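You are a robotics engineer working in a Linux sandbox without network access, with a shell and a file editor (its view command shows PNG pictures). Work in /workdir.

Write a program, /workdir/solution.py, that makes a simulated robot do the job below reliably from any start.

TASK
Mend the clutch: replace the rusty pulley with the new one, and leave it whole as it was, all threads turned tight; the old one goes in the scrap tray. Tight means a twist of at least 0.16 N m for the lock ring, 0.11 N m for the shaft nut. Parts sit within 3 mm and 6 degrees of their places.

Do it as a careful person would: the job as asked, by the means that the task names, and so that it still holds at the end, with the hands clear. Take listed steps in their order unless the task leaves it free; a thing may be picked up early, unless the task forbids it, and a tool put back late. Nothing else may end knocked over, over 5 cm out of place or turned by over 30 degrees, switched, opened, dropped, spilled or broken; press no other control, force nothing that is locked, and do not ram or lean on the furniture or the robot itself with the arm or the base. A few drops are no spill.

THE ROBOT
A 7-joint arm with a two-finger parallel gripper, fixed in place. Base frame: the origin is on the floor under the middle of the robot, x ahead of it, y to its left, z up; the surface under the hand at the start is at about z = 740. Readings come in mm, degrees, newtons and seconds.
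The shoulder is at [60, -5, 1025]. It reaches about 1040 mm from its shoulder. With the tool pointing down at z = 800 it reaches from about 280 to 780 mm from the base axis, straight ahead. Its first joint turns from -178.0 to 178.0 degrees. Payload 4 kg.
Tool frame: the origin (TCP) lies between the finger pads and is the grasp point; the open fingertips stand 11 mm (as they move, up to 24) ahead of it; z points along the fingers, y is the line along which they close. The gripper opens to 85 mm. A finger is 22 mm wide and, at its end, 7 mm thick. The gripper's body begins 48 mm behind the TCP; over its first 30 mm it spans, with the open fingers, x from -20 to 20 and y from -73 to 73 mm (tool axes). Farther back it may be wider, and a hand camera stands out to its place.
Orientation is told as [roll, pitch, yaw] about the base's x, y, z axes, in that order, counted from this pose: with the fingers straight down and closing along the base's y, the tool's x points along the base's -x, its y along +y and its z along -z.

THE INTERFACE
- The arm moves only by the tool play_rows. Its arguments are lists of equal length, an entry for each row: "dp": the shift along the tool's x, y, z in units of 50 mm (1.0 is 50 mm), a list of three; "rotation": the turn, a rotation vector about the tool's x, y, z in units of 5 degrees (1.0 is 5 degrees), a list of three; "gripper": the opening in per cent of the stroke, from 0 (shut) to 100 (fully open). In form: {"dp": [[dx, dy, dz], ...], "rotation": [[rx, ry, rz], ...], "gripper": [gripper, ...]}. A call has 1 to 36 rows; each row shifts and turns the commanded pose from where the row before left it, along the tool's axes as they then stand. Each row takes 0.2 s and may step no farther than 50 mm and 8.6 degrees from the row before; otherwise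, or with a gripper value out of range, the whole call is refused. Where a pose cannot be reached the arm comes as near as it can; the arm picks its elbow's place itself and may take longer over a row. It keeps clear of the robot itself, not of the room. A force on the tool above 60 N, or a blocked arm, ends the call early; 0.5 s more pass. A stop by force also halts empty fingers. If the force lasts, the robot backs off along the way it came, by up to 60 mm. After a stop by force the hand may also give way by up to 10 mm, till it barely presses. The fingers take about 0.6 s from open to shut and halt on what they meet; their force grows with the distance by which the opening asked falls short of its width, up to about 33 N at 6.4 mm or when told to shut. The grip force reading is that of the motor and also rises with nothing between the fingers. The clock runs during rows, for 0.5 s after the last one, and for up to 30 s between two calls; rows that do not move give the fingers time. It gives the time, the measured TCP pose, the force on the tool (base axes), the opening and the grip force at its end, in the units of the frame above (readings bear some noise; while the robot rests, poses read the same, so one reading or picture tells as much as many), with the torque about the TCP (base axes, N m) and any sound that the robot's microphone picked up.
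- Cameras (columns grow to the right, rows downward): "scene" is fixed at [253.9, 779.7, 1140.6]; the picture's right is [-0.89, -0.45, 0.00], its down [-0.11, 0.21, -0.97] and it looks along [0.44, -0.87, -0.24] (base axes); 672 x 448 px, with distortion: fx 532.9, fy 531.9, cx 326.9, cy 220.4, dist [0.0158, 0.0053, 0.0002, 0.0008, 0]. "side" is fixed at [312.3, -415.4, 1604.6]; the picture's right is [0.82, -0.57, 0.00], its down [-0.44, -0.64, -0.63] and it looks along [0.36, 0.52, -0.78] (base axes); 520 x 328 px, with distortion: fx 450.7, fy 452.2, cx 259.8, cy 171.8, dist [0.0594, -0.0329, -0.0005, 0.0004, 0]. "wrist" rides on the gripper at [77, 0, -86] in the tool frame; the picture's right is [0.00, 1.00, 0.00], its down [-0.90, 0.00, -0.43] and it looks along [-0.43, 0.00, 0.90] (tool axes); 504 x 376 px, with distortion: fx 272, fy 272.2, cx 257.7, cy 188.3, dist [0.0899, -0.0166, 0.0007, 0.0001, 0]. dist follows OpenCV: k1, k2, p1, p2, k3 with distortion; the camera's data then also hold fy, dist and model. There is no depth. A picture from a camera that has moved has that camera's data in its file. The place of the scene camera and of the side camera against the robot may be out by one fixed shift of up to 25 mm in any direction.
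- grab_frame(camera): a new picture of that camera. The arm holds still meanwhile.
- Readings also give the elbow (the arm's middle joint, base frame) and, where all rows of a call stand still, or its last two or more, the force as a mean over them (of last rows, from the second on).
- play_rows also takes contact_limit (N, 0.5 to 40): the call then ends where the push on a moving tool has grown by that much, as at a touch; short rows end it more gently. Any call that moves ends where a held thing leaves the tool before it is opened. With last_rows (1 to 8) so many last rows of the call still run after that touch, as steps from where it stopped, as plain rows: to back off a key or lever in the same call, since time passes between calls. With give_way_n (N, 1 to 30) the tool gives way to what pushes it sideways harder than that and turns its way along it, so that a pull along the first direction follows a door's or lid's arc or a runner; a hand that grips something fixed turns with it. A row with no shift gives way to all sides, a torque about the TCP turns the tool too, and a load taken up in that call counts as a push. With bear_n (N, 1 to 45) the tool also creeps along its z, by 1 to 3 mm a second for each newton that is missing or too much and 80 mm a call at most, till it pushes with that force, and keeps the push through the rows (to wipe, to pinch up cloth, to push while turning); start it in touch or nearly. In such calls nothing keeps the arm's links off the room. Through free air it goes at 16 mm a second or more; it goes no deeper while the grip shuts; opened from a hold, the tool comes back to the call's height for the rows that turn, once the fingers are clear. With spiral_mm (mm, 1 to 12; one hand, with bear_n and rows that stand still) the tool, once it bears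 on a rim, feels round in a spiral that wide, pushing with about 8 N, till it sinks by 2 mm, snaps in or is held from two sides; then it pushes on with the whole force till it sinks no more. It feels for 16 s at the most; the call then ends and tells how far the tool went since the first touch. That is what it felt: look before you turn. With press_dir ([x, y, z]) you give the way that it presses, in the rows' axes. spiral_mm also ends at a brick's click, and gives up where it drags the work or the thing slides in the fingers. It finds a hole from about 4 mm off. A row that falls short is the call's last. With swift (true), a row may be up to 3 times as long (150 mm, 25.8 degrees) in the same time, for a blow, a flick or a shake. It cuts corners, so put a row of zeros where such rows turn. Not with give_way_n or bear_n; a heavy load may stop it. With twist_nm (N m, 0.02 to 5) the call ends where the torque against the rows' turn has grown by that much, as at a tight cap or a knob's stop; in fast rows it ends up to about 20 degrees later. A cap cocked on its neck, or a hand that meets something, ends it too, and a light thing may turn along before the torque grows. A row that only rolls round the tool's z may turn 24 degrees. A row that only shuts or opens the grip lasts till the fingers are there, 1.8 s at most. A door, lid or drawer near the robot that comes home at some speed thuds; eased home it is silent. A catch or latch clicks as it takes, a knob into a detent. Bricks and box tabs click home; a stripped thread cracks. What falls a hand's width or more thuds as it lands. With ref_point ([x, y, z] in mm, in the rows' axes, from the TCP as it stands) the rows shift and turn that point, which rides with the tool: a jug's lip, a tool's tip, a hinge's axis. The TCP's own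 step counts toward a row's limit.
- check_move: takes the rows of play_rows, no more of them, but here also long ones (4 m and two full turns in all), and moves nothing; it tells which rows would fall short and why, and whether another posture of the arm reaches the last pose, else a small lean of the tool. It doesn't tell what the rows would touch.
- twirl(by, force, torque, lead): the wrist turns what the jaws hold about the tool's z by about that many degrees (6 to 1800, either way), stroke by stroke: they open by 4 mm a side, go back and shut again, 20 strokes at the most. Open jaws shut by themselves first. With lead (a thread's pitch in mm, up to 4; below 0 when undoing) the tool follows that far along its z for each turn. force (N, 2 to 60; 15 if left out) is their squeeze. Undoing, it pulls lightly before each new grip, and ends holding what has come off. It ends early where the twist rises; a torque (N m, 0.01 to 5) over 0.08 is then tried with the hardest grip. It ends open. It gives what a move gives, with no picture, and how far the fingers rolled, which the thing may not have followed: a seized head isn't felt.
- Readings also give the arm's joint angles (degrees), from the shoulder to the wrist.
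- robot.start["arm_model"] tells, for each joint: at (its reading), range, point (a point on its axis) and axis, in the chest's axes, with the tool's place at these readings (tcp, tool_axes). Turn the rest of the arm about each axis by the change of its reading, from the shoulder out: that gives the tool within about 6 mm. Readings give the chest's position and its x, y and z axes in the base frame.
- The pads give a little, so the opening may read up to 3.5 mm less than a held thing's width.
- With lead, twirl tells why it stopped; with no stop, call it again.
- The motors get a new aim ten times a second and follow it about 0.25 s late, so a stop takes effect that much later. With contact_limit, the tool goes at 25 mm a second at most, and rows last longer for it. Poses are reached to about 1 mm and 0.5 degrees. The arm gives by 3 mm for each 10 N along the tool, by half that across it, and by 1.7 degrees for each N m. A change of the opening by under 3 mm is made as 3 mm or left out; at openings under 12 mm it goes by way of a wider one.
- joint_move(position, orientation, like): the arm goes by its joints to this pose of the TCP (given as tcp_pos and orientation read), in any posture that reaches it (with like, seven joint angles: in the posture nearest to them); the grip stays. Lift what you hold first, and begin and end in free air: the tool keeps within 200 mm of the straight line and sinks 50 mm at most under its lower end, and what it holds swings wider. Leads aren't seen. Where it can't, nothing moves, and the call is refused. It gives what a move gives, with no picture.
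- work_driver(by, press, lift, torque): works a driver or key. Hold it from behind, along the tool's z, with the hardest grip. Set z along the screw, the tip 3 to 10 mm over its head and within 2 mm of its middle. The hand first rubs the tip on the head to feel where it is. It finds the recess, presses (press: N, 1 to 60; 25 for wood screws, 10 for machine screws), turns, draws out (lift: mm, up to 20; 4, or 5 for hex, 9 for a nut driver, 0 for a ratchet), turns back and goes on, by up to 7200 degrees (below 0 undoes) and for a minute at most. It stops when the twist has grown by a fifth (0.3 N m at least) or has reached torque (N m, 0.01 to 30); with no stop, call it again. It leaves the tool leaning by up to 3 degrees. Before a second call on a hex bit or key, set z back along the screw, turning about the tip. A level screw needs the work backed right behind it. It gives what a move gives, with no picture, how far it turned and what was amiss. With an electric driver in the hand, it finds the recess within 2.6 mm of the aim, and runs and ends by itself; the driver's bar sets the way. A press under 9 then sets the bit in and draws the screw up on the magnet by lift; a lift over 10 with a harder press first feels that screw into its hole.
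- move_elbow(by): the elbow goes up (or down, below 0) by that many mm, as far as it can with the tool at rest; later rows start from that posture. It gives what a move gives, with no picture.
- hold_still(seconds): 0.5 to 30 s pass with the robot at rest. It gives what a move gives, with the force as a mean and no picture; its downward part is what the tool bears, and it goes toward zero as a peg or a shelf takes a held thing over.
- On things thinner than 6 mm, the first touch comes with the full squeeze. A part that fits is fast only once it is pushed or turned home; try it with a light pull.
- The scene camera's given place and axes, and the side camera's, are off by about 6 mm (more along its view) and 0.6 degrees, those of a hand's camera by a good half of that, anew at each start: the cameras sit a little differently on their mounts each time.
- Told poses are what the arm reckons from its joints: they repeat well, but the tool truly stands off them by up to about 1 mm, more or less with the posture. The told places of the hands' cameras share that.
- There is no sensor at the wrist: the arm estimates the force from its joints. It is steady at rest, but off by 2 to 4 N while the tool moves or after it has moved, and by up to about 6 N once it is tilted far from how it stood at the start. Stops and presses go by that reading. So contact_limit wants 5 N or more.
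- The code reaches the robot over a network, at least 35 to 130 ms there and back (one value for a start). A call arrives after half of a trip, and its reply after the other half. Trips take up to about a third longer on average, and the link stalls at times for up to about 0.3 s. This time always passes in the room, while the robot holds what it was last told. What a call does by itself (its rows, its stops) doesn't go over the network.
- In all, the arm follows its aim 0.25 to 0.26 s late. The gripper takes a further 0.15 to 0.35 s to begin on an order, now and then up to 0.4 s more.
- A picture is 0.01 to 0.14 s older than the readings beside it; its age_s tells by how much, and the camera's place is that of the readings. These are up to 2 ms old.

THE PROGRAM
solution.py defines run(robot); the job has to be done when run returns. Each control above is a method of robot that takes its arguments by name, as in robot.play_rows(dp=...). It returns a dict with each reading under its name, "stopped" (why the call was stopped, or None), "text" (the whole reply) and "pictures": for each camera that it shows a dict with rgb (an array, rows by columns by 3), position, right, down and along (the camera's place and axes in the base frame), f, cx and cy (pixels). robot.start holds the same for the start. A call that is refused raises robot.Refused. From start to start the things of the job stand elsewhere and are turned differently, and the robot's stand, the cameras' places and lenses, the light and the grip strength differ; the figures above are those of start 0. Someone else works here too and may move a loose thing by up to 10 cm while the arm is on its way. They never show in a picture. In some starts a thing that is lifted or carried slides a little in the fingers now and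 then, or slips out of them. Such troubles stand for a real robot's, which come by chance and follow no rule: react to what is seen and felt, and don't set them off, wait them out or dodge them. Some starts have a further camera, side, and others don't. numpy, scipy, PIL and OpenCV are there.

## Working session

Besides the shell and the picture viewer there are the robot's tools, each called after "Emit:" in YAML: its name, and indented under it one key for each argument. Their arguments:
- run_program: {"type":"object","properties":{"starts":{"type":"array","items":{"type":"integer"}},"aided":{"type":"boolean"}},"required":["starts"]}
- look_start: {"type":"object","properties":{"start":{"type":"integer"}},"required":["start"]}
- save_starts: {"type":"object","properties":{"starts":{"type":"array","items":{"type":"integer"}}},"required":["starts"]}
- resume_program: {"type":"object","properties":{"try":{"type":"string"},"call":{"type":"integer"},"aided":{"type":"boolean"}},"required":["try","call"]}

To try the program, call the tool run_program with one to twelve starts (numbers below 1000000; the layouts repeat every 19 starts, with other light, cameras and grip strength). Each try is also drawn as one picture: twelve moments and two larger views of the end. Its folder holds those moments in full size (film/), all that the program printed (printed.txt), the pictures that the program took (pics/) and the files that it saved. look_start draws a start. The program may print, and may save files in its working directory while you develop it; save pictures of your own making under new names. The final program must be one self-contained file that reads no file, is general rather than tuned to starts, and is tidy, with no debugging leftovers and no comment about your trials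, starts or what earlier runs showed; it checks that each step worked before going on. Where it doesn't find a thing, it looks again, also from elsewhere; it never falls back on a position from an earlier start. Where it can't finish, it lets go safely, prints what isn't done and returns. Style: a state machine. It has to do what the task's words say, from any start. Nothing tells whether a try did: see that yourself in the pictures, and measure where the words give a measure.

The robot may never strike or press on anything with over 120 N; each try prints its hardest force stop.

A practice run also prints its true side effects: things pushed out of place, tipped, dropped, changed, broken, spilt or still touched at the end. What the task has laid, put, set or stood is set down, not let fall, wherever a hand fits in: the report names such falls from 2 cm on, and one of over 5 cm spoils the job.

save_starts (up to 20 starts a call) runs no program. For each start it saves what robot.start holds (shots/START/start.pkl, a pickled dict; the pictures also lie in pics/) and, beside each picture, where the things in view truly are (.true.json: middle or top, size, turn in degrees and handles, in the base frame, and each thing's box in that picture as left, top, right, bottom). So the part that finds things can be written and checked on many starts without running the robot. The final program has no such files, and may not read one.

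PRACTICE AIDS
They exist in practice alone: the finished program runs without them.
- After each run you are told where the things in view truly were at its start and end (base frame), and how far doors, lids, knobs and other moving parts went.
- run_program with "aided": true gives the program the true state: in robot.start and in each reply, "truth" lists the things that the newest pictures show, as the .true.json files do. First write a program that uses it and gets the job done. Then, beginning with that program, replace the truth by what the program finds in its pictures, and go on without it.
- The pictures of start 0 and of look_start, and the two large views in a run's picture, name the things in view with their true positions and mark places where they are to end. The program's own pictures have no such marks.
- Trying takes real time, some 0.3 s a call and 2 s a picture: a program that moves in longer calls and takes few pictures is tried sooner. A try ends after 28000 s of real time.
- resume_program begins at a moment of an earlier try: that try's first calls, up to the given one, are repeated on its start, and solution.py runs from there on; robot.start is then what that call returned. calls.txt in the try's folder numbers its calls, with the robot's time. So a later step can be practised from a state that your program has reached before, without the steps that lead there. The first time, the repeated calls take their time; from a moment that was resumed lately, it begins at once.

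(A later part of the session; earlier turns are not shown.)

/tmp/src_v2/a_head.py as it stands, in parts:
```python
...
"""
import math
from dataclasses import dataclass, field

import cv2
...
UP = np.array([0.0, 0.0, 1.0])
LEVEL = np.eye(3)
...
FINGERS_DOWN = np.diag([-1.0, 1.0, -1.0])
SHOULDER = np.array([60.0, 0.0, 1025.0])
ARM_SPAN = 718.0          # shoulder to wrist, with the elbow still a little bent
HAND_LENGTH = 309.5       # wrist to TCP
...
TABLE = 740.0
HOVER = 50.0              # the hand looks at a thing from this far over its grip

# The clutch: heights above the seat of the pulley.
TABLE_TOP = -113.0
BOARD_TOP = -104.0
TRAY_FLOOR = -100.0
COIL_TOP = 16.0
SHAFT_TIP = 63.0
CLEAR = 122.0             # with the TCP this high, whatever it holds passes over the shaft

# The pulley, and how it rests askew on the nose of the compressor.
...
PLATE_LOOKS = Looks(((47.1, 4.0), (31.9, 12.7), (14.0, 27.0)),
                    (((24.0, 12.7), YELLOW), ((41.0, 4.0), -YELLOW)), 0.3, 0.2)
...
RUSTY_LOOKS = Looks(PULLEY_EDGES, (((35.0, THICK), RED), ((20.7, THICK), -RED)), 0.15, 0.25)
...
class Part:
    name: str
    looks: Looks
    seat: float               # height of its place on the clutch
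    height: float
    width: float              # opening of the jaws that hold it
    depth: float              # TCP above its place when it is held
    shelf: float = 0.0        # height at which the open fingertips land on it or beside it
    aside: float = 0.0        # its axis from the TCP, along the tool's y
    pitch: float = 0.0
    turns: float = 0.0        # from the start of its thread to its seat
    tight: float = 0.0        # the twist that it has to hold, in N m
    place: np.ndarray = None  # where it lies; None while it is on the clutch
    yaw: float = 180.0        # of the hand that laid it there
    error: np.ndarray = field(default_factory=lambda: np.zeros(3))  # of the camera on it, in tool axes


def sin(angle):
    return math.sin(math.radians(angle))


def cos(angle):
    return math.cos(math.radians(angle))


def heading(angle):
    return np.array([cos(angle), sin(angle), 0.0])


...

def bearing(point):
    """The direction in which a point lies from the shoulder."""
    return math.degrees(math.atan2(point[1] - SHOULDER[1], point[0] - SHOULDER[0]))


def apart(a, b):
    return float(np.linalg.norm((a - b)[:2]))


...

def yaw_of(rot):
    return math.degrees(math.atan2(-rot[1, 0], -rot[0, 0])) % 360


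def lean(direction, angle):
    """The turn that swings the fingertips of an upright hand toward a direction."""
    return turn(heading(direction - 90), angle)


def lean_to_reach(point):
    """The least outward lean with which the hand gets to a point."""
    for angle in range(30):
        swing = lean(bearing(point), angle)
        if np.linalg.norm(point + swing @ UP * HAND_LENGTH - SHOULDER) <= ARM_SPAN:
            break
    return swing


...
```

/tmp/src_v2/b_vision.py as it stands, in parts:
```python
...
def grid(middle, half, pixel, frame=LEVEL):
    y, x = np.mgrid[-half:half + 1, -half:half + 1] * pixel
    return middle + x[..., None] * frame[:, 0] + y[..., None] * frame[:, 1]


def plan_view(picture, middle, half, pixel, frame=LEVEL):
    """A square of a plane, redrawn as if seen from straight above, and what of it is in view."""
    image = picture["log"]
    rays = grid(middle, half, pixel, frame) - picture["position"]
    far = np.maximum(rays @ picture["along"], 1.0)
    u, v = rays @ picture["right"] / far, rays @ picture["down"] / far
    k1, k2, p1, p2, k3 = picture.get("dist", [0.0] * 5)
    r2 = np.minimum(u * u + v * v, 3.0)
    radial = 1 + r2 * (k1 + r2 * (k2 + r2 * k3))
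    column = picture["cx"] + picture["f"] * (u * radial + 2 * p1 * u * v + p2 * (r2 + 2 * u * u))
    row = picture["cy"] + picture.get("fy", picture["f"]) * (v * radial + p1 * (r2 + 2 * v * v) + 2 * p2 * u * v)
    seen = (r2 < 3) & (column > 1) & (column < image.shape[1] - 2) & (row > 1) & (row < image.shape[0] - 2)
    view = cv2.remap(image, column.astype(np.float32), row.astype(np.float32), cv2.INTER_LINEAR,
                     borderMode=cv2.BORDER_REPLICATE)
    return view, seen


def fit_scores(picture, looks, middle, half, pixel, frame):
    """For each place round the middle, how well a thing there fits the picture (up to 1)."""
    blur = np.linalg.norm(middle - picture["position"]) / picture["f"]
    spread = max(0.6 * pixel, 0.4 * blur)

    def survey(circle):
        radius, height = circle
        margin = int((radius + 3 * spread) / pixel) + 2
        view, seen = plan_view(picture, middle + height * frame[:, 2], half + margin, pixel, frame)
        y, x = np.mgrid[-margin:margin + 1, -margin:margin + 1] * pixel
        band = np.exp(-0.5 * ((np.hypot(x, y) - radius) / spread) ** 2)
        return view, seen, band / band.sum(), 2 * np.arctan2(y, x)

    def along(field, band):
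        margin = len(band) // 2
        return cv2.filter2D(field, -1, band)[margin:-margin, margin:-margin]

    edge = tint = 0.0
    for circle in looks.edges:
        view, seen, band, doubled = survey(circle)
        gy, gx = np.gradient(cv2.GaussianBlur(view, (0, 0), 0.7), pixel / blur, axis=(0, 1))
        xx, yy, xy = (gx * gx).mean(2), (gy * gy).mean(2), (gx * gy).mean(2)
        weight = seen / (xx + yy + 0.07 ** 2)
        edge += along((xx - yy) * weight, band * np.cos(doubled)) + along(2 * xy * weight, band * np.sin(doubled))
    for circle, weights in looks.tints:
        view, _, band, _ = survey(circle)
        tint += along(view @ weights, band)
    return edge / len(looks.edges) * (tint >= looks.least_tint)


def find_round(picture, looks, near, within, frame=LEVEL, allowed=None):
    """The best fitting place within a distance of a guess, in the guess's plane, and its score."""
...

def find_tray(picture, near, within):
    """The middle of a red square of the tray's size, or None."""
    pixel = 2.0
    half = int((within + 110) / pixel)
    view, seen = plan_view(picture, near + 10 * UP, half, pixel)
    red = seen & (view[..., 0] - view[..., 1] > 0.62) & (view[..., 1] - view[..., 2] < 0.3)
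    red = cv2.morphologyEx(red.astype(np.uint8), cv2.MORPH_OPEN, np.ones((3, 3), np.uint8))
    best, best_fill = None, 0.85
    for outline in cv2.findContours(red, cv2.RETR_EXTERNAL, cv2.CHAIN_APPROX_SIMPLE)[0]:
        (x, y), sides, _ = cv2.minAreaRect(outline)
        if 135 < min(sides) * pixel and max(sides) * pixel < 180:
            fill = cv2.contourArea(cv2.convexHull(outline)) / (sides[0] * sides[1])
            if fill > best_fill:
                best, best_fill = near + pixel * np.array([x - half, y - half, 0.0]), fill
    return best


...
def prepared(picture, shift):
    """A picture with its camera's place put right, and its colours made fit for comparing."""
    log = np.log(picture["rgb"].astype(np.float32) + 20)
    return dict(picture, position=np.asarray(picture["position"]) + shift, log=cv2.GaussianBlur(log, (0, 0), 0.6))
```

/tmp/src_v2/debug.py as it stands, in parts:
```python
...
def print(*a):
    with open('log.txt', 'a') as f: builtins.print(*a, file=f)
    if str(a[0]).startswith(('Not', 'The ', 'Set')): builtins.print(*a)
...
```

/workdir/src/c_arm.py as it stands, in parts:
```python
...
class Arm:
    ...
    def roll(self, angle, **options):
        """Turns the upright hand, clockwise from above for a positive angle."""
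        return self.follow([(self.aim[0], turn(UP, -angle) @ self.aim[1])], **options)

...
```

```bash
cd /workdir; for d in runs/044*; do echo -n "${d#runs/044_}: "; sed -n '/== remove_nut/,/== remove_plate/p' $d/log.txt | grep -E "twirl|take|pull" | grep -v "==" | sed -E "s/.*twirl \{[^}]*\} \[ ?[0-9.]+ +[-0-9.]+ +([0-9.]+) ?\]/T \1/; s/ +take shaft nut \[[^]]*\]/take/; s/it has come off its thread and is still held/OFF/; s/ \[.*\]//" | tr '\n' ';' | cut -c1-260; echo; done; sed -n '/== fit_ring/,$p' runs/044_start3/log.txt | grep -v "stop:" | cut -c1-170
```

```text
start0: T 934.7 361 22.4 -720.0 ;T 937.8 361 22.0 -720.0 ;T 940.2 360 22.0 -720.0 ;T 945.7 361 14.1 -180.0 OFF;take 14.1 32.8;   pull 8.2;

start10: T 935.8 360 22.0 -720.0 ;T 937.7 360 22.0 -720.0 ;T 939.9 360 22.0 -720.0 ;T 946.4 370 14.0 -190.0 OFF;take 14.0 34.7;   pull 7.5;

start14: T 934.9 359 22.4 -720.0 ;T 937.7 359 22.4 -720.0 ;T 941.2 359 22.4 -720.0 ;T 947.3 369 14.1 -190.0 OFF;take 14.1 24.6;   pull 7.8;

start17: T 936.2 359 22.0 -720.0 ;T 937.7 359 22.0 -720.0 ;T 940.5 359 22.0 -720.0 ;T 946.1 379 14.0 -200.0 OFF;take 14.0 42.1;   pull 8.0;

start2: T 936.9 340 21.9 -701.0 ;T 938.3 341 21.9 -720.0 ;T 941.7 340 21.9 -720.0 ;T 946.8 340 14.0 -180.0 OFF;take 14.0 35.7;   pull 8.7;

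start3: T 934.7 359 22.1 -720.0 ;T 937.4 359 22.1 -720.0 ;T 940.2 358 22.1 -720.0 ;T 945.1 358 14.0 -180.0 OFF;take 14.0 43.5;   pull 8.6;

start4: T 934.9 180 22.4 -720.0 ;T 938.4 179 22.0 -720.0 ;T 941.3 179 22.0 -720.0 ;T 946.6 348 14.1 -170.0 OFF;take 14.1 32.0;   pull 8.6;

start5: T 936.1 360 22.4 -720.0 ;T 939. 360 22.0 -720.0 ;T 942.2 359 22.0 -720.0 ;T 947.6 359 14.0 -180.0 OFF;take 14.0 32.3;   pull 8.0;

start6: T 936.2 360 22.0 -720.0 ;T 938.4 360 22.0 -720.0 ;T 940.4 360 22.0 -720.0 ;T 946.6 360 14.0 -180.0 OFF;take 14.0 39.4;   pull 7.4;

start7: T 935. 359 21.8 -720.0 ;T 937.6 359 21.8 -720.0 ;T 941.1 359 21.8 -720.0 ;T 946. 359 14.0 -180.0 OFF;take 14.0 37.2;   pull 7.5;

start8: T 936.9 359 22.0 -720.0 ;T 940.7 360 22.0 -720.0 ;T 941.5 359 22.0 -720.0 ;T 946.8 370 14.0 -190.0 OFF;take 14.0 37.0;   pull 9.0;

start9: T 935. 359 22.4 -720.0 ;T 938. 359 22.1 -720.0 ;T 940.6 359 22.4 -720.0 ;T 946.2 359 13.9 -180.0 OFF;take 13.9 33.0;   pull 7.3;

== fit_ring call 242 t=789.7 axis [662.3  77.9 853.2] new [662, 79, 866] y155 t0 | drive [410, -46, 753] y-90 t0 | shaft [409, 80, 744] y-91 t0 | rusty [686, -136, 766] y
   see lock ring [410. 206. 740.] 0.74
   landing error 0.1
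   take lock ring [410.4 205.8 763.9] 42.0 44.0
   in hand lock ring [0.5 0.3 0. ] 0.53
   thread met [0.4 0.2 0. ]
   pull 0.0 [2.4, 1.1, -12.5]
   twirl {'by': 720, 'force': 20, 'lead': 1.5, 'torque': 0.20800000000000002} [662.   78.  905.8] 180 61.6 720.0 
   twirl {'by': 720, 'force': 20, 'lead': 1.5, 'torque': 0.20800000000000002} [662.5  78.4 903.4] 185 61.6 209.0 the twist at the wrist rose to the torque asked for
   twist 0.38 176.9 42.0 lock [662, 79, 884] y-92 t0
   top 35.0 35.2
The lock ring is down and holds a twist of 0.38 N m.
== fit_plate call 281 t=942.0 axis [662.3  77.9 853.2] new [662, 79, 866] y155 t0 | drive [410, -46, 753] y-90 t0 | shaft [409, 80, 744] y-91 t0 | rusty [686, -136, 766] 
   see drive plate [409.8 -45.9 740. ] 0.59
   landing error 0.6
   take drive plate [409.7 -45.3 778.6] 28.0 44.0
   in hand drive plate [1.4 0.  0. ] 0.48
   plate at [-0.2 -0.2 78. ] 13.3
      > 295 the tool went since the first touch: [-0.3, 0.2, -13.0]
   plate at [-0.9  0.1 64.8] 0.1
   top 39.4 39.5
== fit_nut call 304 t=983.6 axis [662.3  77.9 853.2] new [662, 79, 866] y155 t0 | drive [662, 78, 893] y-90 t0 | shaft [409, 80, 744] y-91 t0 | rusty [686, -136, 766] y-5
   recentre drive plate [662.3  77.9 879.9] 0.62
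   see shaft nut [408.5  79.3 740. ] 0.74
   landing error 0.3
   take shaft nut [409.   79.8 766.4] 14.0 43.7
   in hand shaft nut [0.5 0.3 0. ] 0.43
   thread met [-0.1  0.3 -0.3]
   pull 0.1 [-0.1, 2.5, -16.3]
   twirl {'by': 720, 'force': 20, 'lead': 1.25, 'torque': 0.14300000000000002} [662.2  78.1 937.6] 180 22.1 720.0 
   twirl {'by': 720, 'force': 20, 'lead': 1.25, 'torque': 0.14300000000000002} [662.9  77.7 935.4] 180 22.1 720.0 
   twirl {'by': 720, 'force': 20, 'lead': 1.25, 'torque': 0.14300000000000002} [662.7  78.  933.9] 173 22.1 594.0 the twist at the wrist rose to the torque asked for
   twist 0.33 168.3 14.0 shaft [662, 78, 911] y-100 t0
   top 63.0 62.4
The shaft nut is down and holds a twist of 0.33 N m.
== inspect call 350 t=1220.0 axis [662.3  77.9 853.2] new [662, 78, 866] y155 t0 | drive [662, 78, 893] y-90 t0 | shaft [662, 78, 911] y-100 t0 | rusty [686, -136, 766] y
== inspect call 353 t=1222.7 axis [662.3  77.9 853.2] new [662, 78, 866] y155 t0 | drive [662, 78, 893] y-90 t0 | shaft [662, 78, 911] y-100 t0 | rusty [686, -136, 766] y
The clutch is mended.
```

```bash
cd /workdir; python3 - <<'EOF'
import re
p='src/a_head.py'; s=open(p).read()
s=s.replace('''import math
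from dataclasses import dataclass, field
''','''import itertools
import math
from collections import Counter
from dataclasses import dataclass, field
''')
s=s.replace('''HOVER = 50.0              # the hand looks at a thing from this far over its grip
''','''HOVER = 50.0              # the hand looks at a thing from this far over its grip
HAND_OUTLINE = np.array(  # in tool axes: camera, body, knuckles and fingertips
    [[x * a, y * b, z] for x, y, z in ((0, 48, -85), (34, 34, -85), (46, 0, -85), (46, 0, -130), (20, 68, -50),
                                       (20, 0, -50), (11, 40, 0)) for a in (-1, 1) for b in (-1, 1)]
    + [[x, y, -86] for x in (70, 102) for y in (-22, 22)], float)
''')
s=s.replace('''COIL_TOP = 16.0
SHAFT_TIP = 63.0
CLEAR = 122.0             # with the TCP this high, whatever it holds passes over the shaft
''','''SHAFT_TIP = 63.0
CLEAR = 122.0             # with the TCP this high, the hand passes well over the shaft
''')
s=s.replace('''    place: np.ndarray = None  # where it lies; None while it is on the clutch
''','''    undone: float = 0.0       # the turns by which it stands off its seat
    place: np.ndarray = None  # where it lies; None while it is on the clutch
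''')
s=s.replace('''def yaw_of(rot):
    return math.degrees(math.atan2(-rot[1, 0], -rot[0, 0])) % 360
''','''def yaw_of(rot):
    return math.degrees(math.atan2(-rot[1, 0], -rot[0, 0])) % 360


def wrist_yaw(yaw, point):
    """A yaw at a point, counted as the wrist has it: its stop lies at the point's bearing."""
    return bearing(point) + (yaw - bearing(point)) % 360
''')
s=s.replace('''def bearing(point):
    """The direction in which a point lies from the shoulder."""
    return math.degrees(math.atan2(point[1] - SHOULDER[1], point[0] - SHOULDER[0]))
''','''def bearing(point, origin=SHOULDER):
    """The direction in which a point lies."""
    return math.degrees(math.atan2(point[1] - origin[1], point[0] - origin[0]))
''')
s=s.replace('''def lean_to_reach(point):
    """The least outward lean with which the hand gets to a point."""
    for angle in range(30):
        swing = lean(bearing(point), angle)
        if np.linalg.norm(point + swing @ UP * HAND_LENGTH - SHOULDER) <= ARM_SPAN:
            break
    return swing
''','''def in_reach(pos, rot, slack=5.0):
    return np.linalg.norm(pos - HAND_LENGTH * rot[:, 2] - SHOULDER) <= ARM_SPAN + slack


def drawn_in(pos, rot):
    """A pose, drawn toward the robot as far as the arm needs it."""
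    while not in_reach(pos, rot) and apart(pos, SHOULDER) > 300:
        pos = pos - 5 * heading(bearing(pos))
    return pos, rot


def lean_to_reach(point):
    """The least outward lean with which the hand gets to a point."""
    for angle in range(30):
        swing = lean(bearing(point), angle)
        if in_reach(point, swing @ FINGERS_DOWN, 0):
            break
    return swing
''')
open(p,'w').write(s)

p='src/b_vision.py'; s=open(p).read()
old=s[s.index('def plan_view'):s.index('def fit_scores')]
new='''def project(picture, points):
    """Where points show in a picture, as column + 1j * row, and whether they are in view."""
    rays = points - picture["position"]
    far = np.maximum(rays @ picture["along"], 1.0)
    u, v = rays @ picture["right"] / far, rays @ picture["down"] / far
    k1, k2, p1, p2, k3 = picture.get("dist", [0.0] * 5)
    r2 = np.minimum(u * u + v * v, 3.0)
    radial = 1 + r2 * (k1 + r2 * (k2 + r2 * k3))
    column = picture["cx"] + picture["f"] * (u * radial + 2 * p1 * u * v + p2 * (r2 + 2 * u * u))
    row = picture["cy"] + picture.get("fy", picture["f"]) * (v * radial + p1 * (r2 + 2 * v * v) + 2 * p2 * u * v)
    rows, columns = picture["log"].shape[:2]
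    return column + 1j * row, (r2 < 3) & (column > 1) & (column < columns - 2) & (row > 1) & (row < rows - 2)


def sample(image, pixels):
    return cv2.remap(image, pixels.real.astype(np.float32), pixels.imag.astype(np.float32), cv2.INTER_LINEAR,
                     borderMode=cv2.BORDER_REPLICATE)


def plan_view(picture, middle, half, pixel, frame=LEVEL):
    """A square of a plane, redrawn as if seen from straight above, and what of it is in view."""
    pixels, seen = project(picture, grid(middle, half, pixel, frame))
    return sample(picture["log"], pixels), seen


'''
s=s.replace(old,new)
s=s.replace('''def find_tray(''','''def edge_field(picture, blur):
    """The direction across the edges of a picture, doubled, as two channels; flat places come to zero."""
    gy, gx = np.gradient(picture["log"], axis=(0, 1))
    doubled = ((gx + 1j * gy) ** 2).mean(2) / ((gx * gx + gy * gy).mean(2) + 0.07 ** 2)
    return cv2.GaussianBlur(np.dstack([doubled.real, doubled.imag]).astype(np.float32), (0, 0), blur)


def pose_scores(picture, edges, looks, places, axes):
    """How well a thing fits the picture in each of many poses (up to 1)."""
    first = np.cross([0.0, 1.0, 0.0], axes)
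    first /= np.linalg.norm(first, axis=1, keepdims=True)
    angles = np.linspace(0, 2 * np.pi, 24, endpoint=False)[:, None]
    spokes = np.cos(angles) * first[:, None] + np.sin(angles) * np.cross(axes, first)[:, None]

    def outline(circle):
        return project(picture, (places + circle[1] * axes)[:, None] + circle[0] * spokes)

    edge = tint = 0.0
    for circle in looks.edges:
        pixels, seen = outline(circle)
        tangent = np.roll(pixels, 1, 1) - np.roll(pixels, -1, 1)
        across = -(tangent / (np.abs(tangent) + 1e-6)) ** 2
        found = sample(edges, pixels)
        edge += (seen * (found[..., 0] * across.real + found[..., 1] * across.imag)).mean(1)
    for circle, weights in looks.tints:
        tint += sample(picture["log"], outline(circle)[0]).mean(1) @ weights
    return edge / len(looks.edges) * np.where(tint >= looks.least_tint, 1.0, 0.5)


def find_pose(pictures, looks, near, within):
    """The place in a box, the low side and the tilt that best fit several pictures, and their score."""
    random = np.random.default_rng(0)
    limits = np.array([*within, 0.5, 0.5])
    poses = random.uniform(-1, 1, (60000, 5)) * limits
    poses[:, 3:] *= random.uniform(0, 1, (len(poses), 1)) ** 2
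    for blur, spread, kept in ((4, 3, 1000), (3, 2.5, 500), (2, 1.5, 200), (2, 1.2, 100), (1, 0.7, 50), (1, 0.5, 20),
                               (0.5, 0.3, 10), (0.5, 0.15, 5), (0.5, 0, 1)):
        axes = np.column_stack([poses[:, 3:], np.ones(len(poses))])
        axes /= np.linalg.norm(axes, axis=1, keepdims=True)
        scores = np.zeros(len(poses))
        for picture in pictures:
            edges = edge_field(picture, blur)
            for batch in np.array_split(np.arange(len(poses)), 12):
                scores[batch] += pose_scores(picture, edges, looks, near + poses[batch, :3], axes[batch])
        best = poses[np.argsort(-scores)[:kept]]
        jitter = random.normal(0, spread, (10 * kept + 1000, 5)) * [1, 1, 1, 0.04, 0.04]
        poses = np.concatenate([best, np.clip(np.resize(best, jitter.shape) + jitter, -limits, limits)])
    x, y, z, east, north = best[0]
    return (near + [x, y, z], math.degrees(math.atan2(north, east)), math.degrees(math.atan(math.hypot(east, north))),
            float(scores.max()) / len(pictures))


def rivet_angle(picture, place):
    """The direction of one of the three rivets of the drive plate."""
    angles = np.radians(np.arange(0, 360, 2.0))
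    spokes = np.stack([np.cos(angles), np.sin(angles), 0 * angles], 1)
    pixels, _ = project(picture, place + 5 * UP + np.arange(38, 43.1)[:, None, None] * spokes)
    brightness = sample(picture["log"], pixels).mean((0, 2)).reshape(3, -1).sum(0)
    return 2.0 * np.argmax(brightness + np.roll(brightness, 1) + np.roll(brightness, -1))


def find_tray(''')
open(p,'w').write(s)
EOF
cat > /tmp/t1.py <<'EOF'
import glob, pickle, time, sys
exec(open('/workdir/src/a_head.py').read()+open('/workdir/src/b_vision.py').read())
np.set_printoptions(precision=1, suppress=True)
def load(f):
    P=pickle.load(open(f,'rb')); return prepared(P, P['R']@P['shift']), {t['name']:t for t in P['truth']}
if __name__=='__main__':
  tiles=[]
  for d in sorted(glob.glob('/workdir/runs/044*'))[:8]:
    f=sorted(glob.glob(d+'/p*_remove_plate.pkl'))[0]
    P,T=load(f)
    c=np.array(T['drive plate']['centre'],float); c[2]=880
    pl,sc=find_round(P,PLATE_LOOKS,c,5)
    print(d[-8:], rivet_angle(P,pl), round(sc,2))
    tiles.append(np.clip(np.exp(plan_view(P,pl+5*UP,110,0.5)[0])-20,0,255).astype(np.uint8))
  cv2.imwrite('/tmp/v.png',np.vstack([np.hstack(tiles[:4]),np.hstack(tiles[4:])])[...,::-1])
  for d in sorted(glob.glob('/workdir/runs/044*'))[:4]:
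    fs=sorted(glob.glob(d+'/p*_scrap_pulley.pkl'))
    P,T=load(fs[1]); c=np.array(T['rusty pulley']['centre'],float)
    t=time.time(); r=find_pose([P],RUSTY_LOOKS,np.array([c[0]+5,c[1]-10,871.]),[55,55,25]); 
    print(r[0]+lean(r[1],-r[2])@UP*13, np.round(r[1:],2), T['rusty pulley']['centre'],T['rusty pulley'].get('tilt'), round(bearing(c)+100), round(time.time()-t,1))
EOF
python3 /tmp/t1.py
```

```text
4_start0 30.0 0.61
_start10 30.0 0.65
_start14 30.0 0.62
_start17 30.0 0.63
4_start2 30.0 0.66
4_start3 30.0 0.66
4_start4 30.0 0.6
4_start5 30.0 0.67
[660.   36.3 894.5] [106.4  20.6   0.7] [659.0, 36.0, 895.0] 21 103 0.8
[659.8 135.1 895.8] [110.2  20.7   0.7] [659.0, 136.0, 895.0] 20 113 0.8
[659.8 184.5 894.8] [110.5  18.2   0.8] [660.0, 184.0, 894.0] 18 117 0.8
[609.7 185.2 895.4] [116.4  18.5   0.8] [609.0, 185.0, 895.0] 19 119 0.8
```

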